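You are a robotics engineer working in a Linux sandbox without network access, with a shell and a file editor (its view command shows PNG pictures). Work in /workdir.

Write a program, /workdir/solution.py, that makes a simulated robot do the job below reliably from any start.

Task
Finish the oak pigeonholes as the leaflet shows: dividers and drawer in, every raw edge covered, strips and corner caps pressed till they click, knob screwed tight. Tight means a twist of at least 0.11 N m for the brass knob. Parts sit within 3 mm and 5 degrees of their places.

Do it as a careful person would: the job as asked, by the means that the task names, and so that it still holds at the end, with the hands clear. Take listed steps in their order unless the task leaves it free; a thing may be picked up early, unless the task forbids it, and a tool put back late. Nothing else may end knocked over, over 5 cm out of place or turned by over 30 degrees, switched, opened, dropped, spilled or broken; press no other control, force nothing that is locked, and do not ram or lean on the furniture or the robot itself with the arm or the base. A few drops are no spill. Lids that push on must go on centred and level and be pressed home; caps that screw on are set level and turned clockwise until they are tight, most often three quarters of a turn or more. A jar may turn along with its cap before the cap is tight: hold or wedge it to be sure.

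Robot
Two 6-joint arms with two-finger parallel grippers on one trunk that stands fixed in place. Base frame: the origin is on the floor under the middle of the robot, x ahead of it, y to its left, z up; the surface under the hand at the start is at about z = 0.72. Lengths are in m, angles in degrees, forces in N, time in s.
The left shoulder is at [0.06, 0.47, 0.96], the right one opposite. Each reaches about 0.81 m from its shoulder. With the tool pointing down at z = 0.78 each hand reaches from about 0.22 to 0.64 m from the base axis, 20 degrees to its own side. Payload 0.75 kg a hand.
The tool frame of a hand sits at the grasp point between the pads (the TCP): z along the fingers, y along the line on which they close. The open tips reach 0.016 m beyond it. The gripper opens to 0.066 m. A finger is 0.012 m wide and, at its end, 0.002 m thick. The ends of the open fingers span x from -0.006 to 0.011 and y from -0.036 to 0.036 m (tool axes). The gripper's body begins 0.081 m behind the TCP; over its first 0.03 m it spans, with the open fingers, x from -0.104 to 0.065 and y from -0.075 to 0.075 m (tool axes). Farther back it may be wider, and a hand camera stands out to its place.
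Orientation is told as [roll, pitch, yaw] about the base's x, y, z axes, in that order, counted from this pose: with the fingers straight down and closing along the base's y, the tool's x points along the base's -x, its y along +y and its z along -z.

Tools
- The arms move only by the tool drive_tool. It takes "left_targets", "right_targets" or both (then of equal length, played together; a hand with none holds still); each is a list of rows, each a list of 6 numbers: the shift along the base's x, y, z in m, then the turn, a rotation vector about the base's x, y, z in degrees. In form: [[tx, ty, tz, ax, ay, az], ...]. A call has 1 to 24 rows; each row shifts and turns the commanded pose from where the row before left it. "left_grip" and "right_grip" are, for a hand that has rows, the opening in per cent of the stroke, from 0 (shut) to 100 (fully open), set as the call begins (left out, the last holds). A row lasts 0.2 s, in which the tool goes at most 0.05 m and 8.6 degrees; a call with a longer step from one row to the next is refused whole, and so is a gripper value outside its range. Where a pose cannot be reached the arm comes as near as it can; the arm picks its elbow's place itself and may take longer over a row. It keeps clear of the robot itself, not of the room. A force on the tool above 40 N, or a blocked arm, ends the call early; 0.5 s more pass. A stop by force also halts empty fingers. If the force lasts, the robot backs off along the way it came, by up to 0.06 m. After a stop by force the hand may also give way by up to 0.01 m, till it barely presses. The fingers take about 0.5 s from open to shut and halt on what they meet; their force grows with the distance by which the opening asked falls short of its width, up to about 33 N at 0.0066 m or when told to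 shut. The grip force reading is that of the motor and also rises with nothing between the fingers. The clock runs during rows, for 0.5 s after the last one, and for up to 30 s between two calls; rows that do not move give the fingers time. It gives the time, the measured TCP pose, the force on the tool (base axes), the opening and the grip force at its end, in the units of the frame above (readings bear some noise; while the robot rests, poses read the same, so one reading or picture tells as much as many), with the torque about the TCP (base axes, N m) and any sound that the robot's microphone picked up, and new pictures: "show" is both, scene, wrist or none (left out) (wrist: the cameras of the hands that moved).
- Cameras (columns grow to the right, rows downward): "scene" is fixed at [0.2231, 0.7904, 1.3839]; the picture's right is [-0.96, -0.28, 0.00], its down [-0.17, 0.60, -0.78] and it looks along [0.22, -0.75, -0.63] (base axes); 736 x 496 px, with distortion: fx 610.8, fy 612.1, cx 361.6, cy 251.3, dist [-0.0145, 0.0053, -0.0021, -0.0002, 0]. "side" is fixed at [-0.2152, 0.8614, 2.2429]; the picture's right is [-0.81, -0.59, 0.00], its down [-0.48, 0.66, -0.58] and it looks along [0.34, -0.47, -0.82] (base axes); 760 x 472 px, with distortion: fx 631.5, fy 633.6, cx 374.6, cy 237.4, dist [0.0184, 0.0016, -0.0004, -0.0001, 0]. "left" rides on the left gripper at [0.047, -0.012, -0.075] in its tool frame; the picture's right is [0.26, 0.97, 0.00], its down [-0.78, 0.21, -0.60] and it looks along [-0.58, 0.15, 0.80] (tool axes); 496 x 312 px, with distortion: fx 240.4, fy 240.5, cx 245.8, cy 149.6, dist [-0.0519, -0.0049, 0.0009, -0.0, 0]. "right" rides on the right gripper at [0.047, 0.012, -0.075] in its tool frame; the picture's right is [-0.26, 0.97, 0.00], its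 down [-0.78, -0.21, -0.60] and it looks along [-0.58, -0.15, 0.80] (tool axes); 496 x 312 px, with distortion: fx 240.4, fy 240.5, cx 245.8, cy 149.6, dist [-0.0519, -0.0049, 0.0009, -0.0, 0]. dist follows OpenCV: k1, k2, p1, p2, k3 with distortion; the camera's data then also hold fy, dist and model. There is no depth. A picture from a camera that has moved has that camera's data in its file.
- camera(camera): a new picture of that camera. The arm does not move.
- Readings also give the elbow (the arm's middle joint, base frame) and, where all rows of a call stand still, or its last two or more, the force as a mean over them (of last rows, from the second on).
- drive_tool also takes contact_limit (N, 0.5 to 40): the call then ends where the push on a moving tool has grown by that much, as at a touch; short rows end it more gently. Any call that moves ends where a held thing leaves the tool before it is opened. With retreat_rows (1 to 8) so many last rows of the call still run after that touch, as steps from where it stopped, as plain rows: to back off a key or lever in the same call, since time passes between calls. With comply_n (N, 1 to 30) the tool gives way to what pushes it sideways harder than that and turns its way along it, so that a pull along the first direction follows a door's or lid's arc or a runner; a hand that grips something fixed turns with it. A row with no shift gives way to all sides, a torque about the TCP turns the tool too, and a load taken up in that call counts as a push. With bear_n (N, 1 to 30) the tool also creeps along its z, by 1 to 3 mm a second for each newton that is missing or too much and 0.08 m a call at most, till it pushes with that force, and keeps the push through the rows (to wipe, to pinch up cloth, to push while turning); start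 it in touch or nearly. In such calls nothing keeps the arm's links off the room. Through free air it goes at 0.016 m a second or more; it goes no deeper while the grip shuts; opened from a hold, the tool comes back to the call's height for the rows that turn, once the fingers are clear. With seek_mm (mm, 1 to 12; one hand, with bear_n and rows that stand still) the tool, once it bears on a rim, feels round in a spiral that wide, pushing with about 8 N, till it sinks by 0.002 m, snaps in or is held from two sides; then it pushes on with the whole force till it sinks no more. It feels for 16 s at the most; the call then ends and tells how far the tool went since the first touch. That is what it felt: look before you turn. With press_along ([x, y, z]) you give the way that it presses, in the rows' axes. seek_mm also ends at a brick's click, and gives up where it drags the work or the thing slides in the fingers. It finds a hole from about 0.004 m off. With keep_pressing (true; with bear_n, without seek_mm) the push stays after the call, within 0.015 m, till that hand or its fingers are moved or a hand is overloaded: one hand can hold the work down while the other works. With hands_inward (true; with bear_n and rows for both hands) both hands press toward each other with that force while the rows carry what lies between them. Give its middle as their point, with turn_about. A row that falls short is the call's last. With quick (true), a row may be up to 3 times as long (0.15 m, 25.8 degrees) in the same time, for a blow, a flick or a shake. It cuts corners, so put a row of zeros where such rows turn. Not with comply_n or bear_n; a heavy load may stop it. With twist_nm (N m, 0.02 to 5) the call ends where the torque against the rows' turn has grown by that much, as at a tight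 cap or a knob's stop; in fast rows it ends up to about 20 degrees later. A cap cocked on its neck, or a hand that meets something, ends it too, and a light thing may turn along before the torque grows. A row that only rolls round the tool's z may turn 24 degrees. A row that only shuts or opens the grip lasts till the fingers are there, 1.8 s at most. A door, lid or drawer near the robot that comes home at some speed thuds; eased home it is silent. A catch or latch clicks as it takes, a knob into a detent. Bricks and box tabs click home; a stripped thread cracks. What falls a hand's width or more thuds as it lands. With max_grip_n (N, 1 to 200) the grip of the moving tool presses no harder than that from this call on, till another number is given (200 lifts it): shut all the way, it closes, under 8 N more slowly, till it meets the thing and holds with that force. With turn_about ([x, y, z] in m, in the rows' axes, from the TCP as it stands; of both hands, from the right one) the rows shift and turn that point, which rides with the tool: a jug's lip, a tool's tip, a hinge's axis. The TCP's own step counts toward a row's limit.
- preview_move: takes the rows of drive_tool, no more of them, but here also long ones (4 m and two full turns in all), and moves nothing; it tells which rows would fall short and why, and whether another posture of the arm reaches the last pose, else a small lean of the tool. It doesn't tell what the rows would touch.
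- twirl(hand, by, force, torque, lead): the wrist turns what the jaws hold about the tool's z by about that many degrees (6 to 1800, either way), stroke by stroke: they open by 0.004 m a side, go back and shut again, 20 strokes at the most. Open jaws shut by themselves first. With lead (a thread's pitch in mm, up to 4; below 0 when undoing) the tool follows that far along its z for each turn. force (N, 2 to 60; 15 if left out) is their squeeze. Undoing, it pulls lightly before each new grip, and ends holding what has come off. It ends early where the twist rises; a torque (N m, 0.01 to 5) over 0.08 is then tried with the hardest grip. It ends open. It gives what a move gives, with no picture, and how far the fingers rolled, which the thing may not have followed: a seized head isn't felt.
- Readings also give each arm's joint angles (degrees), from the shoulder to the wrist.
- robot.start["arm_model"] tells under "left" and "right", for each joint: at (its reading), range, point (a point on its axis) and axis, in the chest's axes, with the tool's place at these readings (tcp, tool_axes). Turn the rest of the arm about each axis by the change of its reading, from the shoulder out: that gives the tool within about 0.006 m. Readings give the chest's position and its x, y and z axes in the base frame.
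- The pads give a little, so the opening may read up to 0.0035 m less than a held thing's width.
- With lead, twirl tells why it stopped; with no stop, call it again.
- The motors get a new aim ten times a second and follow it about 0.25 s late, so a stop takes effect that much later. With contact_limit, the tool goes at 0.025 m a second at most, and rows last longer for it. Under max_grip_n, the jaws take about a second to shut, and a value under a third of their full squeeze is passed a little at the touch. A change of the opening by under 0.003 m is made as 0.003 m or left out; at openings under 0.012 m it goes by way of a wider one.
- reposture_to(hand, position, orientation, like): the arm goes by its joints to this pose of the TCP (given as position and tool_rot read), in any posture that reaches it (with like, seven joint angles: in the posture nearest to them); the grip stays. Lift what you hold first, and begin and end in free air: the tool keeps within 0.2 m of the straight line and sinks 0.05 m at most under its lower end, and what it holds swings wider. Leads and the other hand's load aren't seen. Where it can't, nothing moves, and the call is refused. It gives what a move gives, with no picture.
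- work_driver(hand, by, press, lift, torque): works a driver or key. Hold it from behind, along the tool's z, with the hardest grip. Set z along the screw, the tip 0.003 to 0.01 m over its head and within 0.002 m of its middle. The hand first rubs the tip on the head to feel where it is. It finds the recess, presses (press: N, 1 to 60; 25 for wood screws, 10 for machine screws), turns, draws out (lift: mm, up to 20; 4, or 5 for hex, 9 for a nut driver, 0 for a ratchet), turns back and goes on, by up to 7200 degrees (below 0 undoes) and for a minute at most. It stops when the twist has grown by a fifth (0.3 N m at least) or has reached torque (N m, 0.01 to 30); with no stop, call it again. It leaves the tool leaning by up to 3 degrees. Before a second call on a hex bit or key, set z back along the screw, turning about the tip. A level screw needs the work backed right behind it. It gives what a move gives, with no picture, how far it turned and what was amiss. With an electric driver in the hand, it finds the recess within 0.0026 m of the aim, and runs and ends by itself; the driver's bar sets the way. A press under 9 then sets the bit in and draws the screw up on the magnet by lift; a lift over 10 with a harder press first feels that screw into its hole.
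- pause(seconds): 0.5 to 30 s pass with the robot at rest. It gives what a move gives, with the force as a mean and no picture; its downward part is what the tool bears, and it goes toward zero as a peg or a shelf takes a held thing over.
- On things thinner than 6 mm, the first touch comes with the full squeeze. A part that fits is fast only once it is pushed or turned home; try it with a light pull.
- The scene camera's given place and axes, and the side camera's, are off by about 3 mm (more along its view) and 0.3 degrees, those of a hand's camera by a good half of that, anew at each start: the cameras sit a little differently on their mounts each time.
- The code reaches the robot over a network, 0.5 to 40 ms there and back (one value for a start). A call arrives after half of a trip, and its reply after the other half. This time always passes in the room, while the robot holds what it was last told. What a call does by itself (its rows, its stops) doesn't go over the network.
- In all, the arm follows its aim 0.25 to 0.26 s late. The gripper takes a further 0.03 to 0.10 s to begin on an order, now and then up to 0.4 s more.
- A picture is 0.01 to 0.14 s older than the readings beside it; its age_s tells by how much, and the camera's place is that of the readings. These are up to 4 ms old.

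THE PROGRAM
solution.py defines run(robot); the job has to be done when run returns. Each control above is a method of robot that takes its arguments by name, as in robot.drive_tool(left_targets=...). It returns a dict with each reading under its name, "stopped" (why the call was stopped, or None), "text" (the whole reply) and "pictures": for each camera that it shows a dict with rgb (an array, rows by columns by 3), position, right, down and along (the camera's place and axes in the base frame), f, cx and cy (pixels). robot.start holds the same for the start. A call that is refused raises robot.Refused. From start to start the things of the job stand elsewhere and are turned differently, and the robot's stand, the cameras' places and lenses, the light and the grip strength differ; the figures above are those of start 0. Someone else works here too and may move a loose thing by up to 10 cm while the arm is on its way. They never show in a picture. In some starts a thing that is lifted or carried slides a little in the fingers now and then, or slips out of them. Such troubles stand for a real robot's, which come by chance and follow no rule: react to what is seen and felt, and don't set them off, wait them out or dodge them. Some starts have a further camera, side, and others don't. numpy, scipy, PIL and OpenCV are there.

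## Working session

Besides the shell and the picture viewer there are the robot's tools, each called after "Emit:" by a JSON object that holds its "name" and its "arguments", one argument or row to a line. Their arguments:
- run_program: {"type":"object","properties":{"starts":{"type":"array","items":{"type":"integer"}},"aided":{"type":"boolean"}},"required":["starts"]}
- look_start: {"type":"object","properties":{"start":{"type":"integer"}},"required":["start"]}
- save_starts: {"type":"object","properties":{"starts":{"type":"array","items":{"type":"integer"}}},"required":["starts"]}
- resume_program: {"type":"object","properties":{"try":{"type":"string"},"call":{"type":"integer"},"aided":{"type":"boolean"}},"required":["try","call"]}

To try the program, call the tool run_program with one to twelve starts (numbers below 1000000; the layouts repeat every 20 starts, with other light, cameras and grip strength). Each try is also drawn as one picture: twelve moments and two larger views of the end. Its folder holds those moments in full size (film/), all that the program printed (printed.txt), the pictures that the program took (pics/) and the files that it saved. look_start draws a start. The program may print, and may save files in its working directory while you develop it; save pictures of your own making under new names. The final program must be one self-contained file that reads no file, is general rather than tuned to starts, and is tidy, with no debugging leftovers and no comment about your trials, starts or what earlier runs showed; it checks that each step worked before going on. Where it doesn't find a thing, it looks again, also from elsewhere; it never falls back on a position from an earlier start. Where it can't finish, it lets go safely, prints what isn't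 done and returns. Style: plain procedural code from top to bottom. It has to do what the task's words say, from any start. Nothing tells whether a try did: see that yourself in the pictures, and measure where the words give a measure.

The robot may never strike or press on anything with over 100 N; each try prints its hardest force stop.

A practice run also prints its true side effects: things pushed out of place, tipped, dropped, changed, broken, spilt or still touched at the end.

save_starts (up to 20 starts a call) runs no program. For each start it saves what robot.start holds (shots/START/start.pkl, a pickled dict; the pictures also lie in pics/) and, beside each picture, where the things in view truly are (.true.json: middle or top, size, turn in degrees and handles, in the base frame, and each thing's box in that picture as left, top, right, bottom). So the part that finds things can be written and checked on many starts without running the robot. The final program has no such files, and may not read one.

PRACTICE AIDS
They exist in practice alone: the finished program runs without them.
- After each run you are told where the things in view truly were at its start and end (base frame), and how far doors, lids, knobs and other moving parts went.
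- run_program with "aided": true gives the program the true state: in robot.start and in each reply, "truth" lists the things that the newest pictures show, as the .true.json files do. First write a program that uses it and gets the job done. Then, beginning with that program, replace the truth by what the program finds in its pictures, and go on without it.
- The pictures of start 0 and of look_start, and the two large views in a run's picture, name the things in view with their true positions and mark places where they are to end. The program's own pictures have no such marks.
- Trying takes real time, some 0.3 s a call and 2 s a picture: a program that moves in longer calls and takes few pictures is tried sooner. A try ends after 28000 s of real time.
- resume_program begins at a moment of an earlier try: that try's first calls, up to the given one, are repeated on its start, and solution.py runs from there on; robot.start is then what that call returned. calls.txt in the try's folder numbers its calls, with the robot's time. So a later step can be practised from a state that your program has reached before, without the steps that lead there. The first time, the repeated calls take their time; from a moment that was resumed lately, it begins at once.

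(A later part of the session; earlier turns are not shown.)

```bash
cd /workdir; cat src/b_paint.py src/b_shapes.py src/c_vision.py
```

```text
# ---------------------------------------------------------------- paints and shapes

(NOTHING, ROBOT, TABLE, BOARD, BOARD_SIDE, BRACKET, REST, OAK, RAW, RAW_SIDE, SLOT, HOLE, WHITE, LABEL,
 STRIP, STRIP_SIDE, BRASS, BRASS_SIDE, FRONT, GREY, INSIDE) = range(21)
COLOURS = np.array([(133, 114, 90), (30, 28, 26), (124, 89, 59), (131, 98, 66), (101, 70, 43), (117, 83, 54),
                    (46, 30, 16), (68, 44, 26), (181, 139, 93), (112, 80, 50), (90, 62, 36), (38, 22, 10),
                    (184, 160, 137), (209, 171, 102), (105, 67, 42), (54, 32, 15), (139, 92, 24), (103, 60, 10),
                    (127, 88, 58), (135, 112, 93), (74, 62, 50)], float)
COLOUR_AXES = np.array([(0.33, 0.34, 0.33), (2.0, -2.0, 0.0), (0.5, 0.5, -1.0)])
BRASSES, VENEERS = (BRASS, BRASS_SIDE), (STRIP, STRIP_SIDE)
MIN_CONTRAST, MIN_HUE_CONTRAST = 0.3, 0.2
EDGE_WORTH = 0.5


def block(a, b, paints, cuts=(), radius=0.0):
    """A box between two corners, with the paints of its x, y and z faces and the boxes cut out of it."""
    cuts = [(np.minimum(p, q), np.maximum(p, q), np.array(inner)) for p, q, inner in cuts]
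    return np.minimum(a, b), np.maximum(a, b), np.array(paints), cuts, radius


def drum(top, radius, height, paints, rounded=0.0):
    """An upright cylinder under the middle of its top, with the paints of its wall and its top."""
    return np.array(top, float), radius, height, paints, rounded


def box_lines(corners, radius):
    for axis in range(3):
        u, v = (axis + 1) % 3, (axis + 2) % 3
        length = corners[1, axis] - corners[0, axis]
        if not 2 * radius + 1 < length < 2000:
            continue
        count = int(length / 1.5) + 1
        for i, j in ((0, 0), (0, 1), (1, 0), (1, 1)):
            points = np.zeros((count, 3))
            points[:, u], points[:, v] = corners[i, u], corners[j, v]
            points[:, axis] = corners[0, axis] + radius + (np.arange(count) + 0.5) / count * (length - 2 * radius)
            faces = [np.eye(3)[u] * (2 * i - 1), np.eye(3)[v] * (2 * j - 1)]
            yield (points, np.tile(np.eye(3)[axis] * length / count, (count, 1)), np.tile(faces, (count, 1, 1)),
                   np.full(count, radius))


def drum_lines(top, radius, height, _, rounded):
    angle = np.arange(48) * np.pi / 24
    out, up = np.c_[np.cos(angle), np.sin(angle), 0 * angle], np.tile([0.0, 0.0, 1.0], (48, 1))
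    for drop, way in {0: 1, height: -1}.items():
        yield (top + radius * out - drop * up, np.cross(up, out) * radius * np.pi / 24, np.stack([out, way * up], 1),
               np.full(48, rounded))
    for drop in np.arange(rounded + 0.75, height - rounded, 1.5):
        yield top + radius * out - drop * up, up, np.stack([out, out], 1), np.zeros(48)


def make_shape(blocks, drums=(), solids=None):
    """A rigid shape of blocks and drums, with points along all its edges and the boxes that a hand must avoid."""
    if solids is None:
        solids = [one[:2] for one in blocks] + [(top - (r, r, h), top + (r, r, 0)) for top, r, h, _, _ in drums if h]
    boxes = {}
    for lo, hi, _, cuts, radius in blocks:
        boxes[tuple(lo), tuple(hi)] = radius
        boxes.update({(tuple(p), tuple(q)): 0.0 for p, q, _ in cuts})
    lines = [line for corners, radius in boxes.items() for line in box_lines(np.array(corners, float), radius)]
    lines += [line for one in drums for line in drum_lines(*one)]
    points, steps, faces, radii = (np.concatenate(column) for column in zip(*lines))
    return {"blocks": blocks, "drums": drums, "points": points, "steps": steps, "faces": faces, "radii": radii,
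            "lottery": np.arange(len(points)) * 0.618034 % 1, "solids": [np.sort(box, 0) for box in solids]}


# ---------------------------------------------------------------- the drawing of the kit

TABLE_TOP = 720.0
RIM = 90.0
STRIP_HEAD = 8.0
SIDES = [(s, t) for s in (-1, 1) for t in (-1, 1)]


def carcass_shape():
    groove, slot, cuts = [RAW_SIDE, RAW_SIDE, WHITE], [SLOT] * 3, []
    for s, t in SIDES:
        cuts.append(((s * 94, t * 47.5 - 8.5, 6), (s * 97, t * 47.5 + 8.5, RIM), groove))
        cuts.append(((t * 32 - 6.5, s * 134.45, 6), (t * 32 + 6.5, s * 137.45, RIM), groove))
    for s in (-1, 1):
        cuts.append(((s * 102 - 2.5, -122.5, RIM - 9), (s * 102 + 2.5, 122.5, RIM), slot))
        cuts.append(((-82, s * 142.45 - 2.5, RIM - 9), (82, s * 142.45 + 2.5, RIM), slot))
    hollow = ((-94, -134.45, 6), (94, 134.45, RIM), [OAK, OAK, WHITE])
    walls = [((s * x, s * y, 0), (s * 110, s * 150.45, RIM)) for s in (-1, 1) for x, y in ((94, -150), (-110, 134.45))]
    return make_shape([block((-110, -150.45, 0), (110, 150.45, RIM), [OAK, OAK, RAW], cuts + [hollow] + cuts[:8]),
                       block((25, -25, 6), (75, 25, 6.1), [LABEL] * 3)],
                      [drum((s * 102, t * 142.45, RIM), 3.4, 0, [HOLE] * 2) for s, t in SIDES], walls)


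def divider_shape(length, thickness, slot, grooved):
    y = thickness / 2
    cuts = [((t * 32 - 6.5, s * y, -84), (t * 32 + 6.5, s * (y - 3), 0), [RAW_SIDE] * 3) for s, t in SIDES if grooved]
    cuts.append(((-slot / 2, -2.5, -9), (slot / 2, 2.5, 0), [SLOT] * 3))
    return make_shape([block((-length / 2, -y, -84), (length / 2, y, 0), [RAW_SIDE, OAK, RAW], cuts)])


def strip_shape(length, width):
    paints = [STRIP_SIDE, STRIP_SIDE, STRIP]
    return make_shape([block((-length / 2, -width / 2, -STRIP_HEAD), (length / 2, width / 2, 0), paints, radius=1.0),
                       block((12 - length / 2, -2, -14), (length / 2 - 12, 2, -STRIP_HEAD), paints)])


def cap_shape():
    return make_shape([block((-8, -8, -10), (8, 8, 0), [BRASS_SIDE, BRASS_SIDE, BRASS], radius=1.7)],
                      [drum((0, 0, -10), 3, 8, [BRASS_SIDE] * 2)])


def drawer_shape():
    hollow = ((-34.5, -23, -88), (34.5, 27, -16), [INSIDE] * 3)
    return make_shape([block((-38.5, -27, -12), (38.5, 27, 0), [OAK, OAK, FRONT], radius=0.5),
                       block((-38.4, -26.9, -92), (38.4, 26.9, -12), [GREY] * 3, [hollow])],
                      [drum((0, 0, 0), 3.2, 0, [HOLE] * 2)])


def knob_shape():
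    return make_shape([], [drum((0, 0, 0), 12, 10.5, [BRASS_SIDE, BRASS], 1.0),
                           drum((0, 0, -10.5), 5, 9, [BRASS_SIDE] * 2), drum((0, 0, -19.5), 8, 2, [BRASS_SIDE] * 2),
                           drum((0, 0, -21.5), 2.7, 9, [GREY] * 2)])


def board_shape(parts):
    blocks = [block((-175, -430, -18), (175, 430, 0), [BOARD_SIDE, BOARD_SIDE, BOARD]),
              block((-180, -3000, -40), (3000, 3000, -18), [TABLE] * 3)]
    for s, t in SIDES:
        corner = (s * 122.8, t * 163.2, 0)
        blocks.append(block(corner, (s * 81.4, t * 151.9, 12), [RAW_SIDE, RAW_SIDE, BRACKET]))
        blocks.append(block(corner, (s * 111.5, t * 121.8, 12), [RAW_SIDE, RAW_SIDE, BRACKET]))
    for part in parts:
        if part["kind"] == "strip":
            middle, half = part["nest"][:3, 3] * (1, 1, 0), part["foot"][0] / 2
            slot = (middle + (-half - 1, -2.6, 0.5), middle + (half + 1, 2.6, 8), [REST] * 3)
            blocks.append(block(middle - (half + 5, 5.1, 0), middle + (half + 5, 5.1, 8), [REST, REST, BOARD], [slot]))
    holes = [drum(part["nest"][:3, 3] * (1, 1, 0), 3.4, 0, [HOLE] * 2) for part in parts
             if part["kind"] in ("cap", "knob")]
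    return make_shape(blocks, holes)


def kit_parts():
    """The parts in the leaflet's order.

    A part's origin is the middle of its top and its length lies along x.  Its
    foot (length, width, depth under the top) is what goes into the carcass,
    its nest is where it is packed and its home is where it belongs.
    """
    parts = {}

    def add(name, kind, size, foot, shape, nest, home):
        parts[name] = {"name": name, "kind": kind, "size": size, "foot": foot, "shape": shape, "nest": nest,
                       "home": home, **HANDLING[kind]}

    upright, short = divider_shape(192.8, 16, 164, True), divider_shape(83.7, 12, 55, False)
    for name, y, home in (("left upright", 390, 47.5), ("right upright", 340, -47.5)):
        add(name, "divider", (192.8, 16), (192.8, 16, 84), upright, pose(50, y, 72), pose(0, home, RIM))
    for name, nest, home in (("middle divider", (105, 290), (-32, 0)), ("right divider", (105, 240), (32, -94.95)),
                             ("left divider", (-5, 290), (32, 94.95))):
        add(name, "divider", (83.7, 12), (83.7, 12, 84), short, pose(*nest, 72), pose(*home, RIM, 90))
    corners = {"far right": (1, -1), "near right": (-1, -1), "far left": (1, 1), "near left": (-1, 1)}
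    for i, (corner, (s, t)) in enumerate(corners.items()):
        add(corner + " cap", "cap", (16, 16), (0, 6, 18), cap_shape(), pose(-115, 390 - 42 * i, 10),
            pose(s * 102, t * 142.45, RIM + 10))
    top = RIM + STRIP_HEAD
    for i, (wall, s) in enumerate({"far": 1, "near": -1}.items()):
        add(wall + " strip", "strip", (268, 16), (244, 4, 14), strip_shape(268, 16), pose(-5, -244 + 39 * i, 16),
            pose(s * 102, 0, top, 90))
    walls = {"left wall": 142.45, "left upright": 47.5, "right upright": -47.5, "right wall": -142.45}
    for i, (wall, y) in enumerate(walls.items()):
        add(wall + " strip", "strip", (187, 16), (163, 4, 14), strip_shape(187, 16), pose(-55, -283 - 39 * i, 16),
            pose(0, y, top))
    for i, divider in enumerate(["left divider", "middle divider", "right divider"]):
        add(divider + " strip", "strip", (78, 12), (54, 4, 14), strip_shape(78, 12), pose(110, -283 - 39 * i, 16),
            parts[divider]["home"] @ pose(z=STRIP_HEAD))
    add("drawer", "drawer", (77, 54), (76.8, 53.8, 92), drawer_shape(), pose(-10, 225, 92), pose(-66, 0, top, -90))
    add("knob", "knob", (24, 24), (0, 5.5, 30.5), knob_shape(), pose(-115, 215, 21.5), pose(-66, 0, top + 21.5))
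    return parts


def kit_bodies(parts):
    """The shapes of the kit as it is packed, with their poses."""
    bodies = {"board": (board_shape(parts.values()), pose()), "carcass": (carcass_shape(), pose())}
    bodies.update({name: (part["shape"], part["nest"]) for name, part in parts.items()})
    return bodies


# How each kind of part is handled.
#   depths, alongs, yaws: how far below its top, where along its length and which ways round it may be gripped
#   turns: which ways round it may sit
#   travel, loose: how deep its foot goes in, and how far of that it is simply lowered
#   dip, roll: how it is tilted as it enters (mm from end to end, degrees)
#   short: how far from the end and from the side of the hole its leading corner comes down
#   entry: that corner's way in; each stage is x, y (None: still short), z, the shares of dip and roll, and the push
MIDDLING = np.linspace(-0.24, 0.24, 9)
PANEL_ENTRY = [(None, None, -2.5, 1, 1, (0, 0, 0)), (1.2, None, -2.5, 1, 1, (0.4, 0, 0)),
               (1.2, None, -3, 0, 1, (0.4, 0, -0.5)), (0.8, 0.8, -3.5, 0, 1, (0, 0.6, -0.5)),
               (0, 0.2, -5, 0, 0, (0, 0, -1.3))]
STRIP_ENTRY = [(None, None, -2, 1, 1, (0, 0, -2)), (None, 1, -3.8, 1, 1, (0, 1, -3)),
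               (None, 0.5, -5.6, 1, 0, (0, 0.6, -3)), (None, -1.2, -5.6, 1, 0, (0, -0.8, -3)),
               (2, 0.3, -5.6, 0.8, 0, (1.4, 0, -3)), (1.5, 0, -5.4, 0, 0, (1.2, 0, -3))]
CAP_ENTRY = [(None, None, -1.5, 1, 1, (0, 0, -1)), (None, 0.8, -2.5, 0, 1, (0, 0.6, -1.5)),
             (0, 0.2, -5, 0, 0, (0, 0, -1.3))]
KNOB_ENTRY = [(None, None, -1.2, 1, 1, (0, 0, -1)), (None, 0.8, -2.2, 0, 1, (0, 0.6, -1.5)),
              (0, 0.2, -2.5, 0, 0, (0, 0, -1.3))]
HANDLING = {
    "divider": {"depths": (36, 29, 22), "alongs": MIDDLING, "yaws": (0, 180), "turns": (0, 180), "travel": 84,
                "loose": 84, "dip": 7, "roll": 20, "short": (2.5, 3), "entry": PANEL_ENTRY},
    "cap": {"depths": (7.7,), "alongs": (0,), "yaws": (0, 90, 180, 270), "turns": (0, 90, 180, 270), "travel": 8,
            "loose": 7, "dip": 0, "roll": 20, "short": (0, 1.4), "entry": CAP_ENTRY},
    "strip": {"depths": (6.4,), "alongs": (0, 0.04, -0.04, 0.08, -0.08), "yaws": (0, 180), "turns": (0, 180), "travel": 6,
              "loose": 5.4, "dip": 9, "roll": 20, "short": (7, 2.2), "entry": STRIP_ENTRY},
    "drawer": {"depths": (28,), "alongs": (0,), "yaws": (0, 180), "turns": (0,), "travel": 92,
               "loose": 62, "dip": 7, "roll": 6, "short": (3, 3), "entry": PANEL_ENTRY},
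    "knob": {"depths": (9,), "alongs": (0,), "yaws": (0, 45, 315), "turns": (0, 45, 90, 270, 315), "travel": 9,
             "loose": 3, "dip": 0, "roll": 18, "short": (0, 1), "entry": KNOB_ENTRY},
}
CLICKING = ("cap", "strip")

# ---------------------------------------------------------------- pictures

def read_picture(picture):
    """What the matching needs of a picture: lens, stated pose, colours, the robot's own pixels."""
    rgb = np.asarray(picture["rgb"], np.float32)
    soft = cv2.GaussianBlur(rgb, (0, 0), 1.3)
    red, green, blue = soft[..., 0], soft[..., 1], soft[..., 2]
    robot = ((red < 75) & (red - blue < 0.30 * red + 2.5)).astype(np.uint8)
    robot = cv2.morphologyEx(robot, cv2.MORPH_OPEN, np.ones((5, 5), np.uint8))
    stated = np.eye(4)
    stated[:3, :3] = Rotation.from_matrix(np.array([picture[k] for k in ("right", "down", "along")]).T).as_matrix()
    stated[:3, 3] = np.array(picture["position"]) * 1000
    return {"rgb": rgb, "stated": stated, "size": np.array(rgb.shape[1::-1]),
            "robot": cv2.dilate(robot, np.ones((3, 3), np.uint8)).astype(np.float32),
            "f": np.array([picture["f"], picture.get("fy", picture["f"])]),
            "centre": np.array([picture["cx"], picture["cy"]]),
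            "dist": np.array(picture.get("dist", np.zeros(5)), float)}


def distort(view, xy):
    k1, k2, p1, p2, k3 = view["dist"]
    x, y = xy[..., 0], xy[..., 1]
    r2 = np.minimum(x * x + y * y, 3.0)
    gain = 1 + r2 * (k1 + r2 * (k2 + r2 * k3))
    return np.stack([x * gain + 2 * p1 * x * y + p2 * (r2 + 2 * x * x),
                     y * gain + 2 * p2 * x * y + p1 * (r2 + 2 * y * y)], -1)


def project(view, points):
    """Pixels of points that are given in the camera's frame."""
    return distort(view, points[..., :2] / np.maximum(points[..., 2:], 1.0)) * view["f"] + view["centre"]


def rays_of(view, pixels):
    wanted = (pixels - view["centre"]) / view["f"]
    xy = wanted.copy()
    for _ in range(7):
        xy += wanted - distort(view, xy)
    return np.concatenate([xy, np.ones_like(xy[..., :1])], -1)


def sample(image, pixels):
    flat = np.asarray(pixels, np.float32).reshape(len(pixels), -1, 2)
    out = [cv2.remap(image, part[..., 0], part[..., 1], cv2.INTER_LINEAR, borderMode=cv2.BORDER_REPLICATE)
           for part in np.array_split(flat, len(flat) // 30000 + 1)]
    return np.concatenate(out).reshape(pixels.shape[:-1] + image.shape[2:])


def in_frame(view, pixels, margin):
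    return np.all((pixels > margin) & (pixels < view["size"] - 1 - margin), -1)


# ---------------------------------------------------------------- drawing the kit

def slabs(origin, inverse, lo, hi):
    a, b = (lo - origin) * inverse, (hi - origin) * inverse
    return np.minimum(a, b), np.maximum(a, b)


def cast(bodies, camera, rays):
    """Depth and paint that each ray of the camera meets first, and the index of that body."""
    depth = np.full(len(rays), 1e9)
    paint = np.full(len(rays), NOTHING)
    owner = np.full(len(rays), -1)
    for index, (shape, T) in enumerate(bodies.values()):
        local = inv(T) @ camera
        origin, way = local[:3, 3], rays @ local[:3, :3].T
        inverse = 1 / np.where(np.abs(way) < 1e-9, 1e-9, way)
        for lo, hi, paints, cuts, _ in shape["blocks"]:
            near, far = slabs(origin, inverse, lo, hi)
            enter, leave = near.max(1), far.min(1)
            hit = np.flatnonzero((enter < leave) & (enter > 0) & (enter < depth))
            if not len(hit):
                continue
            enter, leave, met = enter[hit], leave[hit], paints[near[hit].argmax(1)]
            for cut_lo, cut_hi, cut_paints in cuts:
                near, far = slabs(origin, inverse[hit], cut_lo, cut_hi)
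                inside = (near.max(1) < enter + 1e-4) & (far.min(1) > enter)
                enter = np.where(inside, far.min(1), enter)
                met = np.where(inside, cut_paints[far.argmin(1)], met)
            good = (enter < leave - 1e-4) & (enter < depth[hit])
            depth[hit[good]], paint[hit[good]], owner[hit[good]] = enter[good], met[good], index
        for top, radius, height, paints, _ in shape["drums"]:
            off, square = origin - top, np.sum(way[:, :2] ** 2, 1) + 1e-12
            middle = -way[:, :2] @ off[:2] / square
            half = np.sqrt(np.maximum(middle ** 2 - (off[:2] @ off[:2] - radius ** 2) / square, 0))
            near, far = slabs(off[2], inverse[:, 2], -height - 1e-3, 0.0)
            enter = np.maximum(middle - half, near)
            good = (enter < np.minimum(middle + half, far)) & (enter > 0) & (enter < depth + 0.3)
            depth[good], owner[good] = enter[good], index
            paint[good] = np.where(middle - half > near, *paints)[good]
    return depth, paint, owner


def outline(view, bodies, camera, wanted, spacing):
    """Points along the visible edges of the wanted bodies, with the change of colour across each."""
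    found = []
    for name in wanted:
        index, (shape, T) = list(bodies).index(name), bodies[name]
        to_camera = inv(camera) @ T
        points = apply(to_camera, shape["points"])
        pixels = project(view, points)
        along = project(view, points + shape["steps"] @ to_camera[:3, :3].T) - pixels
        length = np.hypot(*along.T) + 1e-9
        chosen = shape["lottery"] < length / spacing
        ids = np.flatnonzero(chosen & (points[:, 2] > 15) & in_frame(view, pixels, 2))
        along = along[ids] / length[ids, None]
        found.append((np.full(len(ids), index), ids, points[ids], pixels[ids], along[:, ::-1] * [1, -1],
                      apply(to_camera, shape["points"][ids] - rounding(shape, ids, inv(to_camera)[:3, 3]))))
    body, ids, sharp, pixels, normal, points = (np.concatenate(column) for column in zip(*found))
    probes = pixels + np.array([-0.35, 0.35, -1.6, 1.6])[:, None, None] * normal
    depth, paint, owner = (a.reshape(4, -1) for a in cast(bodies, camera, rays_of(view, probes.reshape(-1, 2))))
    slack = 1.0 + 0.012 * sharp[:, 2]
    own = (owner[:2] == body) & (np.abs(depth[:2] - sharp[:, 2]) < slack)
    seen = own.any(0) & (depth[:2].min(0) > sharp[:, 2] - 2 * slack) & (paint[0] != paint[1])
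    seen &= (paint[2] == paint[0]) & (paint[3] == paint[1]) & (paint[:2] != ROBOT).all(0)
    edges = {"body": body, "id": ids, "point": points, "normal": normal, "before": paint[0], "after": paint[1],
             "pixel": project(view, points)}
    return {key: value[seen] for key, value in edges.items()}


def rounding(shape, ids, eye):
    """How far the visible line of a rounded edge lies inside the sharp corner."""
    a, b = shape["faces"][ids, 0], shape["faces"][ids, 1]
    to_eye = eye - shape["points"][ids]
    ea, eb = np.sum(to_eye * a, 1, keepdims=True), np.sum(to_eye * b, 1, keepdims=True)
    way = np.where(ea * eb < 0, np.abs(eb) * a + np.abs(ea) * b, a + b)
    way /= np.linalg.norm(way, axis=1, keepdims=True) + 1e-9
    return shape["radii"][ids, None] * (a + b - way)


# ---------------------------------------------------------------- matching edges

def expected_change(edges):
    """The change of brightness and hue across each edge; none can be told between two glossy faces."""
    paints = np.array([edges["before"], edges["after"]])
    change = np.diff(np.log(COLOURS[paints] + 12), axis=0)[0] @ COLOUR_AXES.T
    change[np.isin(paints, BRASSES).all(0) | np.isin(paints, VENEERS).all(0)] = 0
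    return change


def likeness(change, expected):
    """How well the changes of colour seen along each line agree with the one expected there (0 to 1)."""
    size = np.linalg.norm(expected, axis=1)[:, None] + 1e-9
    along = np.maximum(np.einsum("nsk,nk->ns", change, expected) / size, 0)
    agreement = along / (np.linalg.norm(change, axis=2) + 1e-6)
    return np.tanh(along / (0.45 * size + 0.1)) * agreement ** 2 * (size > MIN_HUE_CONTRAST)


def edge_profiles(view, edges, reach):
    """How well each step across each edge fits the colours that should meet there (0 to 1)."""
    steps = np.arange(-reach - 1.5, reach + 1.6, 0.5)
    normal = edges["normal"][:, None]
    line = edges["pixel"][:, None] + steps[:, None] * normal
    tangent = normal[..., ::-1] * [1, -1]
    colour = sum(sample(view["rgb"], line + k * tangent) for k in (-1.5, -0.5, 0.5, 1.5)) / 4
    colour = ndimage.gaussian_filter1d(colour, 1.0, axis=1)
    before, after = colour[:, :-6], colour[:, 6:]
    change, expected = (np.log(after + 12) - np.log(before + 12)) @ COLOUR_AXES.T, expected_change(edges)
    # Shadows and gloss can reverse the change of brightness, but leave that of hue.
    fit = np.maximum(likeness(change, expected), 0.9 * likeness(change * (0.15, 1, 1), expected * (0, 1, 1)))
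    slope = np.linalg.norm(colour[:, 4:-2] - colour[:, 2:-4], axis=2)
    blind = (sample(view["robot"], line) > 0) | ~in_frame(view, line, 1)
    blind = ndimage.maximum_filter1d(blind, 7, axis=1)[:, 3:-3]
    return steps[3:-3], np.where(blind, 0, fit), slope, blind


def edge_candidates(view, edges, reach, count):
    """The best few places across each edge: offsets in pixels, their fit, and whether the edge is hidden."""
    steps, fit, slope, blind = edge_profiles(view, edges, reach)
    left, mid, right = slope[:, :-2], slope[:, 1:-1], slope[:, 2:]
    score = np.where((mid > left) & (mid >= right), fit[:, 1:-1], 0)
    offset = steps[1:-1] + 0.25 * np.clip((left - right) / np.minimum(left + right - 2 * mid, -1e-6), -1, 1)
    best = np.argsort(-score, 1)[:, :count]
    return np.take_along_axis(offset, best, 1), np.take_along_axis(score, best, 1), blind[:, len(steps) // 2]


def edge_jacobian(view, edges, frame):
    """Pixels that each edge moves across itself per step of a frame (given in the camera's) that carries it."""
    points = edges["point"]
    pull = np.stack([np.sum((project(view, points + 0.01 * axis) - edges["pixel"]) * edges["normal"], 1) / 0.01
                     for axis in np.eye(3)], 1) @ frame[:3, :3]
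    return np.c_[pull, np.radians(np.cross(apply(inv(frame), points), pull))]


def solve_edges(jacobian, offsets, scores, mean, prior, search):
    """The step that lays most edges on candidates, and the information gained."""
    values, vectors = np.linalg.eigh(prior)
    root = vectors * np.sqrt(np.maximum(values, 0))
    J, offsets = jacobian @ root, offsets - (jacobian @ mean)[:, None]
    sway = np.sqrt(np.mean(np.sum(J * J, 1)))
    starts = np.linalg.lstsq(root, -mean, rcond=1e-6)[0][None]
    widths = [1.2, 0.8, 0.6, 0.6]
    if search:
        starts = np.r_[starts, np.random.default_rng(0).normal(size=(search, len(mean)))]
        widths = list(np.geomspace(max(0.3 * sway, 1.5), 0.8, 9)) + [0.6]
    for width in widths:
        miss = offsets - (starts @ J.T)[..., None]
        near = scores * np.exp(-0.5 * (miss / width) ** 2)
        merit = EDGE_WORTH * near.max(2).sum(1) - 0.5 * np.sum(starts ** 2, 1)
        keep = np.argsort(-merit)[:max(12, len(starts) // 4)]
        share = near[keep] / (near[keep].sum(2, keepdims=True) + 0.25) * scores * EDGE_WORTH / width ** 2
        weight = share.sum(2)
        H = (J.T * weight[:, None]) @ J + np.eye(len(mean))
        starts = np.linalg.solve(H, ((share * offsets).sum(2) @ J)[..., None])[..., 0]
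    return mean + root @ starts[0], (jacobian.T * weight[0]) @ jacobian


def match(view, bodies, camera, wanted, frame, prior, carried):
    """Corrects a frame (given in the kit's) so that the wanted bodies' edges fit the picture.

    The frame carries the camera or the wanted bodies.  Gives the step in that
    frame, the information on it, and how many edge points fit and are in view.
    """
    total = np.eye(4)
    rounds = [(True, 8.0), (True, 6.0), (False, 4.0), (False, 4.0)]
    for number, (search, spacing) in enumerate(rounds):
        motion = frame @ total @ inv(frame)
        eye = motion @ camera if carried == "camera" else camera
        placed = {name: (shape, motion @ T if carried == "bodies" and name in wanted else T)
                  for name, (shape, T) in bodies.items()}
        edges = outline(view, placed, eye, wanted, spacing)
        distinct = np.linalg.norm(expected_change(edges), axis=1) > MIN_CONTRAST
        edges = {key: value[distinct] for key, value in edges.items()}
        if len(edges["id"]) < 6:
            return np.zeros(6), np.zeros((6, 6)), 0, 0
        jacobian = edge_jacobian(view, edges, inv(eye) @ frame @ total) * (-1 if carried == "camera" else 1)
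        sway = np.sqrt(np.mean(np.sum(jacobian @ prior * jacobian, 1)))
        reach = np.ceil(np.clip(3 * sway, 4, [60, 10, 4, 4][number]))
        offsets, scores, hidden = edge_candidates(view, edges, reach, int(2 + reach // 12))
        tries = int(np.clip(8 * sway ** 1.5, 20, 600) if number == 0 else 20) if search else 0
        step, info = solve_edges(jacobian, offsets, scores, -to_step(total), prior, tries)
        total = total @ from_step(step)
    fits = ((np.abs(offsets - (jacobian @ step)[:, None]) < 1.0) & (scores > 0.3)).any(1)
    return to_step(total), info, int(fits.sum()), int(np.sum(~hidden | fits))
```

```bash
cd /workdir; cat src/c_wsearch.py src/c_xfallen.py src/d_kin.py src/e_track.py
```

```text
# ---------------------------------------------------------------- searching

def top_view(view, camera, centre, half, scale):
    """The picture's changes of colour along x and y on the level plane through the centre."""
    steps = np.arange(-half, half + 1) * scale
    points = apply(inv(camera), np.stack(np.broadcast_arrays(steps[None], steps[:, None], 0.0), -1) + centre)
    pixels = project(view, points)
    seen = in_frame(view, pixels, 3) & (points[..., 2] > 15) & (sample(view["robot"], pixels) == 0)
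    colour = cv2.GaussianBlur(np.log(sample(view["rgb"], pixels) + 12) @ COLOUR_AXES.T, (0, 0), 1.0)
    seen = ndimage.binary_erosion(seen, iterations=2)[..., None]
    return np.gradient(colour, axis=1) * seen, np.gradient(colour, axis=0) * seen


def likely_poses(view, camera, shape, T, radius, count):
    """Level poses within a radius of T at which the outline of the shape's top shows best."""
    points, steps = shape["points"], shape["steps"]
    top = (points[:, 2] > points[:, 2].max() - 0.01) & (np.abs(steps[:, 2]) < 1e-6)
    points, steps = points[top], steps[top]
    size = np.hypot(*points[:, :2].T).max()
    scale = max(0.7, size / 70)
    own, half = int(size / scale) + 2, int((size + radius) / scale) + 2
    along_x, along_y = top_view(view, camera, T[:3, 3] + (0, 0, points[0, 2]), half, scale)
    normals = np.radians(np.arange(12) * 15)
    strengths = [np.linalg.norm(along_x * np.cos(a) + along_y * np.sin(a), axis=2) for a in normals]
    strengths = [np.tanh((one - strengths[i - 6]) / 0.05).astype(np.float32) for i, one in enumerate(strengths)]
    yaws, scores = np.arange(0, 180, np.clip(np.degrees(2.5 * scale / size), 2, 15)), []
    for yaw in yaws:
        cells = np.round(apply(pose(yaw=yaw), points)[:, :2] / scale).astype(int) + own
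        bins = np.round((np.degrees(np.arctan2(steps[:, 1], steps[:, 0])) + yaw + 90) / 15).astype(int) % 12
        score = 0
        for i in np.unique(bins):
            template = np.zeros((2 * own + 1, 2 * own + 1), np.float32)
            template[cells[bins == i, 1], cells[bins == i, 0]] = 1
            score = score + cv2.matchTemplate(strengths[i], template, cv2.TM_CCORR)
        scores.append(score)
    best, which = np.max(scores, 0), np.argmax(scores, 0)
    rows, columns = np.nonzero(best == ndimage.maximum_filter(best, int(8 / scale) | 1))
    order = np.argsort(-best[rows, columns])[:count]
    return [pose(*(T[:2, 3] + (np.array([column, row]) + own - half) * scale), T[2, 3], yaws[which[row, column]] + flip)
            for row, column in zip(rows[order], columns[order]) for flip in (0, 180)]


def find_kit(bodies, picture):
    """The kit's pose in the base frame from a fixed camera's picture, or None."""
    view = read_picture(picture)
    found, most = None, 250
    for kit in likely_poses(view, view["stated"], bodies["carcass"][0], pose(450, 0, TABLE_TOP + 18), 250, 5):
        for prior in (spread(5, 5, 6, 0.3, 0.3, 1.5), spread(2, 2, 3, 0.2, 0.2, 0.5)):
            camera = inv(kit) @ view["stated"]
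            step, _, fitted, shown = match(view, bodies, camera, list(bodies), pose(), prior, "camera")
            kit = kit @ inv(from_step(step))
            NOTE("kit", to_step(kit), fitted, shown)
            if fitted < 0.4 * shown:
                break
        if fitted > max(most, 0.55 * shown):
            found, most = kit, fitted
            if fitted > 0.7 * shown:
                break
    return found


def fit_body(bodies, view, camera, name, T, prior):
    """The pose near T at which a body fits the picture best, and how many of its edge points fit and are in view."""
    step, _, fitted, shown = match(view, {**bodies, name: (bodies[name][0], T)}, camera, [name], T, prior, "bodies")
    return T @ from_step(step), fitted, shown


# ---------------------------------------------------------------- finding a part that has fallen

HUE_AXES = np.array([(0.33, 0.34, 0.33), (1.0, -1.6, 0.6), (0.0, 1.0, -1.0)]).T
HUES = np.log(COLOURS + 6) @ HUE_AXES
HUE_SPREAD = (0.35, 0.035, 0.16)
LOOKS = {"veneer": (HUES[STRIP] - (0.2, 0, -0.03), (0.45, 0.04, 0.18)),
         "brass": (HUES[BRASS], (0.7, 0.16, 0.35))}


def add_clues(view, camera, bodies, look):
    """Adds to a view how much more each pixel has this look than that of the drawing (-1 to 1)."""
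    rows, columns = np.mgrid[0.5:view["size"][1]:2, 0.5:view["size"][0]:2]
    maps = cast(bodies, camera, rays_of(view, np.c_[columns.ravel(), rows.ravel()]))
    depth, drawn = (cv2.resize(one.reshape(rows.shape).astype(np.float32), view["size"], interpolation=cv2.INTER_NEAREST)
                    for one in maps[:2])
    drawn, free = drawn.astype(int), view["robot"] == 0
    hue = np.log(cv2.GaussianBlur(view["rgb"], (0, 0), 0.8) + 6) @ HUE_AXES
    plain = free & np.isin(drawn, (BOARD, RAW))
    hue -= np.median((hue - HUES[drawn])[plain], 0)
    usual = HUES.copy()
    for paint in np.flatnonzero(np.bincount(drawn[free]) > 2500):
        usual[paint] = np.median(hue[free & (drawn == paint)], 0)
    alien = np.sum(((hue - usual[drawn]) / HUE_SPREAD) ** 2, 2)
    unlike = np.sum(((hue - LOOKS[look][0]) / LOOKS[look][1]) ** 2, 2)
    same = np.isin(drawn, (*VENEERS, FRONT) if look == "veneer" else BRASSES) | (drawn == NOTHING)
    odds = np.tanh((np.where(same, np.minimum(unlike, 8), np.minimum(alien, 11) - 1) - unlike) / 6)
    light = np.clip((hue[..., 0] - LOOKS[look][0][0]) / 0.3, -1, 1) * (unlike < 8)
    return {**view, "camera": camera, "depth": depth, "odds": (odds * free).astype(np.float32), "light": light * free}

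# ---------------------------------------------------------------- the arms' joints

JOINTS = [0, 1, 3, 4, 5, 6]
SOFTNESS = np.array([1.0, 0.28, 0.27, 1.8, 1.05, 5.3])
SAG = np.array([0.0, 0.15, 0.12, 0.35, 0.35, 0.35])
FRICTION = np.array([0.28, 0.0, 0.38, 0.11, 0.12, 0.25])
LOAD_FRICTION = np.array([0.0, 0.62, 0.0, 0.0, 0.0, 0.0])
DOWN = np.diag([-1.0, 1.0, -1.0, 1.0])


def arm_geometry(start, hand):
    model = start["arm_model"][hand]
    chest = np.array(start["chest position"])
    tool = np.eye(4)
    tool[:3, :3] = Rotation.from_matrix(np.array(model["tool_axes"]).T).as_matrix()
    tool[:3, 3] = (model["tcp"] + chest) * 1000
    axes = np.array(model["axis"])[JOINTS]
    return {"at": np.array(model["at"])[JOINTS], "range": np.array(model["range"])[JOINTS], "tool": tool,
            "points": (np.array(model["point"])[JOINTS] + chest) * 1000,
            "axes": axes / np.linalg.norm(axes, axis=1, keepdims=True)}


def forward(geometry, joints):
    """The tool's pose, its motion (mm, degrees; base axes) per degree of each joint, and the joints' places."""
    turns = Rotation.from_rotvec(geometry["axes"] * np.radians(joints - geometry["at"])[:, None]).as_matrix()
    T, axes, points = np.eye(4), [], []
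    for turn, axis, point in zip(turns, geometry["axes"], geometry["points"]):
        axes.append(T[:3, :3] @ axis)
        points.append(apply(T, point))
        link = np.eye(4)
        link[:3, :3], link[:3, 3] = turn, point - turn @ point
        T = T @ link
    T, axes, points = T @ geometry["tool"], np.array(axes), np.array(points)
    return T, np.r_[np.radians(np.cross(axes, T[:3, 3] - points)).T, axes.T], points


def gap(target, T):
    """The shift and turn, in the parent's axes, from the pose T to the target."""
    turn = Rotation.from_matrix(target[:3, :3] @ T[:3, :3].T).as_rotvec()
    return np.r_[target[:3, 3] - T[:3, 3], np.degrees(turn)]


def inverse(geometry, target, joints):
    """Joint angles for a pose, and by how much they miss it."""
    joints = np.array(joints, float)
    for _ in range(60):
        T, J, _ = forward(geometry, joints)
        miss = gap(target, T)
        if np.abs(miss).max() < 1e-3:
            break
        step = np.linalg.solve(J.T @ J + 1e-4 * np.eye(6), J.T @ miss)
        joints += step / max(1.0, np.abs(step).max() / 12)
        joints[2] = max(joints[2], 14.0)
    return joints, np.abs(miss).max()


def read_tool(reply, hand):
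    return pose(*np.array(reply[hand + "_position"]) * 1000, *reply[hand + "_tool_rot"][::-1]) @ DOWN


def droop(geometry, joints):
    """By how many degrees the arm's own weight holds each joint behind its aim."""
    T, J, points = forward(geometry, joints)
    torque = np.zeros(6)
    for carriers, mass, centre in ((2, 0.8, (points[1] + points[2]) / 2), (4, 0.7, (points[2] + points[4]) / 2),
                                   (6, 1.0, apply(T, (-20, 10, -120)))):
        lever = np.cross(centre - points[:carriers], (0, 0, 9.81e-3 * mass))
        torque[:carriers] += np.sum(lever * J[3:, :carriers].T, 1)
    return SAG * torque


def aim_for(geometry, joints, slack, load=0.0):
    """The command under which the joints come to these angles, moving in the directions of the slack."""
    sag = droop(geometry, joints)
    return forward(geometry, joints + sag + (FRICTION + LOAD_FRICTION * np.abs(sag)) * slack + load)[0]


# ---------------------------------------------------------------- where the hands really are

BASE, OFFSETS, MOUNT, LOCAL = (slice(i, i + 6) for i in range(0, 24, 6))
LOCAL_SPREAD = spread(0.6, 0.6, 0.6, 0.14, 0.14, 0.14)
SLACKER = spread(1.6, 1, 2, 0.8, 4, 1.2)
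FINGER_HULLS = [np.array([(-1.5, 0, 16), (8.3, 0, 16), (8.3, 2, 16), (-1.5, 2, 16), (-28, 7, -60), (-28, 30, -60),
                          (22, 6, -50), (22, 30, -50)], float),
                np.array([(x, y, z) for x, z in ((20, -44), (31, -52), (31, -66), (0, -66)) for y in (7, 30)], float)]
FINGER_LINES = np.array([[(-2.64, 0.22, 12), (-19.39, 4.78, -35)], [(9.03, 3.45, 12), (18.52, 23.6, -35)]])
TIP, TIP_EDGE = np.array([3.4, 0.0, 15.8]), np.array([8.5, 0.0, 15.8])


def new_arm(start, hand):
    """An arm's readings, and the errors that lie between them and its true pose in the kit's frame."""
    geometry, tool = arm_geometry(start, hand), read_tool(start, hand)
    joints = inverse(geometry, tool, np.array(start[hand + "_joint angles"])[JOINTS])[0]
    cov = spread(6, 6, 6, 0.4, 0.4, 0.4, 0.5, 0.7, 0.9, 2, 2, 1.5, 1.2, 1.2, 1.8, 0.2, 0.2, 0.2, 0, 0, 0, 0, 0, 0)
    cov[LOCAL, LOCAL] = LOCAL_SPREAD
    return {"hand": hand, "geometry": geometry, "joints": joints, "width": start[hand + "_grip_width"] * 1000,
            "base": pose(), "offsets": np.zeros(6), "local": np.zeros(6), "cov": cov,
            "mount": inv(tool) @ read_picture(start["pictures"][hand])["stated"],
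            "aim": forward(geometry, joints + droop(geometry, joints))[0], "slack": np.zeros(6),
            "target": None, "force": np.zeros(3), "held": None, "grasp": pose(), "grasped": pose(), "play": None}


def tool_pose(arm):
    return arm["base"] @ forward(arm["geometry"], arm["joints"] + arm["offsets"])[0] @ from_step(arm["local"])


def joints_for(arm, target, near):
    """The joint readings at which the tool truly has this pose, and by how much they miss it."""
    wanted = inv(arm["base"]) @ target @ inv(from_step(arm["local"]))
    joints, miss = inverse(arm["geometry"], wanted, near + arm["offsets"])
    return joints - arm["offsets"], miss


def take_readings(cell, reply):
    """Follows both arms to their new readings; what was learnt for one spot fades as a hand leaves it."""
    cell["reply"] = reply
    cell["heard"] += str(reply.get("heard") or "")
    for hand, arm in cell["arms"].items():
        tool = read_tool(reply, hand)
        moved = gap(tool, forward(arm["geometry"], arm["joints"])[0])
        kept = np.exp(-np.linalg.norm(moved[:3]) / 250 - np.linalg.norm(moved[3:]) / 60 - 0.01)
        arm["joints"] = inverse(arm["geometry"], tool, np.array(reply[hand + "_joint angles"])[JOINTS])[0]
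        arm["width"] = reply[hand + "_grip_width"] * 1000
        arm["local"] *= kept
        arm["cov"][LOCAL] *= kept
        arm["cov"][:, LOCAL] *= kept
        arm["cov"][LOCAL, LOCAL] += (1 - kept ** 2) * LOCAL_SPREAD
        if arm["held"]:
            place_body(cell, arm["held"], tool_pose(arm) @ arm["grasp"])


def place_body(cell, name, T):
    cell["bodies"][name] = (cell["bodies"][name][0], T)


def camera_errors(arm):
    """How each of the arm's errors moves its camera, as a step in the camera's frame."""
    T, J, _ = forward(arm["geometry"], arm["joints"] + arm["offsets"])
    from_tool = step_map(inv(arm["mount"]))
    in_tool = np.r_[T[:3, :3].T @ J[:3], T[:3, :3].T @ J[3:]]
    return np.c_[step_map(inv(tool_pose(arm) @ arm["mount"])), from_tool @ in_tool, np.eye(6), from_tool]


def correct_arm(arm, H, step, info):
    """Spreads a measured step over the arm's errors (a Kalman update)."""
    cov, prior = arm["cov"], H @ arm["cov"] @ H.T
    info = np.linalg.solve(np.eye(6) + info @ spread(0.15, 0.15, 0.15, 0.05, 0.05, 0.05), info)
    change = cov @ H.T @ np.linalg.solve(prior, step)
    cov -= cov @ H.T @ np.linalg.solve(np.eye(6) + info @ prior, info) @ H @ cov
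    arm["cov"] = (cov + cov.T) / 2
    arm["base"] = from_step(change[BASE]) @ arm["base"]
    arm["offsets"] += change[OFFSETS]
    arm["mount"] = arm["mount"] @ from_step(change[MOUNT])
    arm["local"] += change[LOCAL]


def finger_points(arm, points, side):
    """Points of one finger in the camera's frame."""
    return apply(inv(arm["mount"]), (points + (0, arm["width"] / 2, 0)) * (1, side, 1))


def hand_view(arm, picture):
    """A hand camera's picture with its own fingers masked."""
    view = read_picture(picture)
    fingers = np.zeros(view["robot"].shape, np.uint8)
    for side in (-1, 1):
        for hull in FINGER_HULLS:
            mixes = np.linspace(hull[:, None], hull[None], 5).reshape(-1, 3)
            pixels = project(view, finger_points(arm, mixes, side))
            cv2.fillConvexPoly(fingers, cv2.convexHull(np.round(pixels).astype(np.int32)), 1)
    view["robot"] = np.maximum(view["robot"], cv2.dilate(fingers, np.ones((3, 3), np.uint8)))
    return view


def calibrate_mount(arm, picture):
    """Finds how the camera sits on the hand from the outline of the fingers."""
    view = read_picture(picture)
    view["robot"][:] = 0
    for reach, tries in ((14, 60), (4, 0)):
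        points, normals = [], []
        for side in (-1, 1):
            middle = project(view, finger_points(arm, FINGER_LINES.mean((0, 1)), side))
            for ends in FINGER_LINES:
                line = finger_points(arm, np.linspace(*ends, 30), side)
                pixels = project(view, line)
                normal = np.gradient(pixels, axis=0)[:, ::-1] * (1, -1)
                normal *= np.sign(normal[15] @ (pixels[15] - middle)) / np.hypot(*normal.T)[:, None]
                points.append(line)
                normals.append(normal)
        points = np.concatenate(points)
        edges = {"point": points, "pixel": project(view, points), "normal": np.concatenate(normals),
                 "before": np.full(len(points), ROBOT), "after": np.full(len(points), TABLE)}
        offsets, scores, _ = edge_candidates(view, edges, reach, 3)
        step, info = solve_edges(-edge_jacobian(view, edges, pose()), offsets, scores, np.zeros(6),
                                 arm["cov"][MOUNT, MOUNT], tries)
        arm["mount"] = arm["mount"] @ from_step(step)
    correct_arm(arm, np.eye(24)[MOUNT], np.zeros(6), info / 4)


def locate_hand(cell, arm, view, wanted):
    """Corrects the arm's pose from a picture of things whose poses are known; tells whether they fitted."""
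    H = camera_errors(arm)
    camera = tool_pose(arm) @ arm["mount"]
    step, info, fitted, shown = match(view, cell["bodies"], camera, wanted, camera, H @ arm["cov"] @ H.T, "camera")
    good = fitted > max(30, 0.45 * shown)
    if good:
        correct_arm(arm, H, step, info)
    NOTE("hand", arm["hand"], step, fitted, shown, "" if good else "BAD")
    return good


def fit_held(cell, arm, view, grasp, prior):
    """The grasp near a given one at which the held part fits the picture, and how many edge points fit and show."""
    tool, name = tool_pose(arm), arm["held"]
    place_body(cell, name, tool @ grasp)
    step, _, fitted, shown = match(view, cell["bodies"], tool @ arm["mount"], [name], tool @ pose(*TIP), prior, "bodies")
    return pose(*TIP) @ from_step(step) @ pose(*-TIP) @ grasp, fitted, shown


def locate_held(cell, arm, view):
    """Corrects where the held part sits in the fingers; it may have slid down or swung round in them."""
    down = -tool_pose(arm)[2, :3] * (1, 0, 1)
    slack = np.outer(np.r_[4 * down, 0, 0, 0], np.r_[4 * down, 0, 0, 0]) + arm["play"] * SLACKER
    near = fit_held(cell, arm, view, arm["grasped"], arm["play"])
    far = fit_held(cell, arm, view, arm["grasped"], slack)
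    if max(near[1], far[1]) < 0.5 * near[2] and cell["parts"][arm["held"]]["depths"][0] > 12:
        starts = (pose(*TIP + fall * down, 0, swing) @ pose(*-TIP) for fall, swing in product(range(-7, 29, 7), (-10, 0, 10)))
        far = max((fit_held(cell, arm, view, start @ arm["grasped"], slack) for start in starts), key=lambda fit: fit[1])
    slid = far[1] > max(near[1] + 22, 0.5 * far[2])
    NOTE("held", to_step(pose(*-TIP) @ near[0] @ inv(arm["grasped"]) @ pose(*TIP)), *near[1:], "| far", to_step(pose(*-TIP) @ far[0] @ inv(arm["grasped"]) @ pose(*TIP)), *far[1:], "SLID" if slid else "")
    if slid:
        arm["grasp"] = arm["grasped"] = far[0]
    elif near[1] > 0.35 * near[2]:
        arm["grasp"] = near[0]
    place_body(cell, arm["held"], tool_pose(arm) @ arm["grasp"])
```

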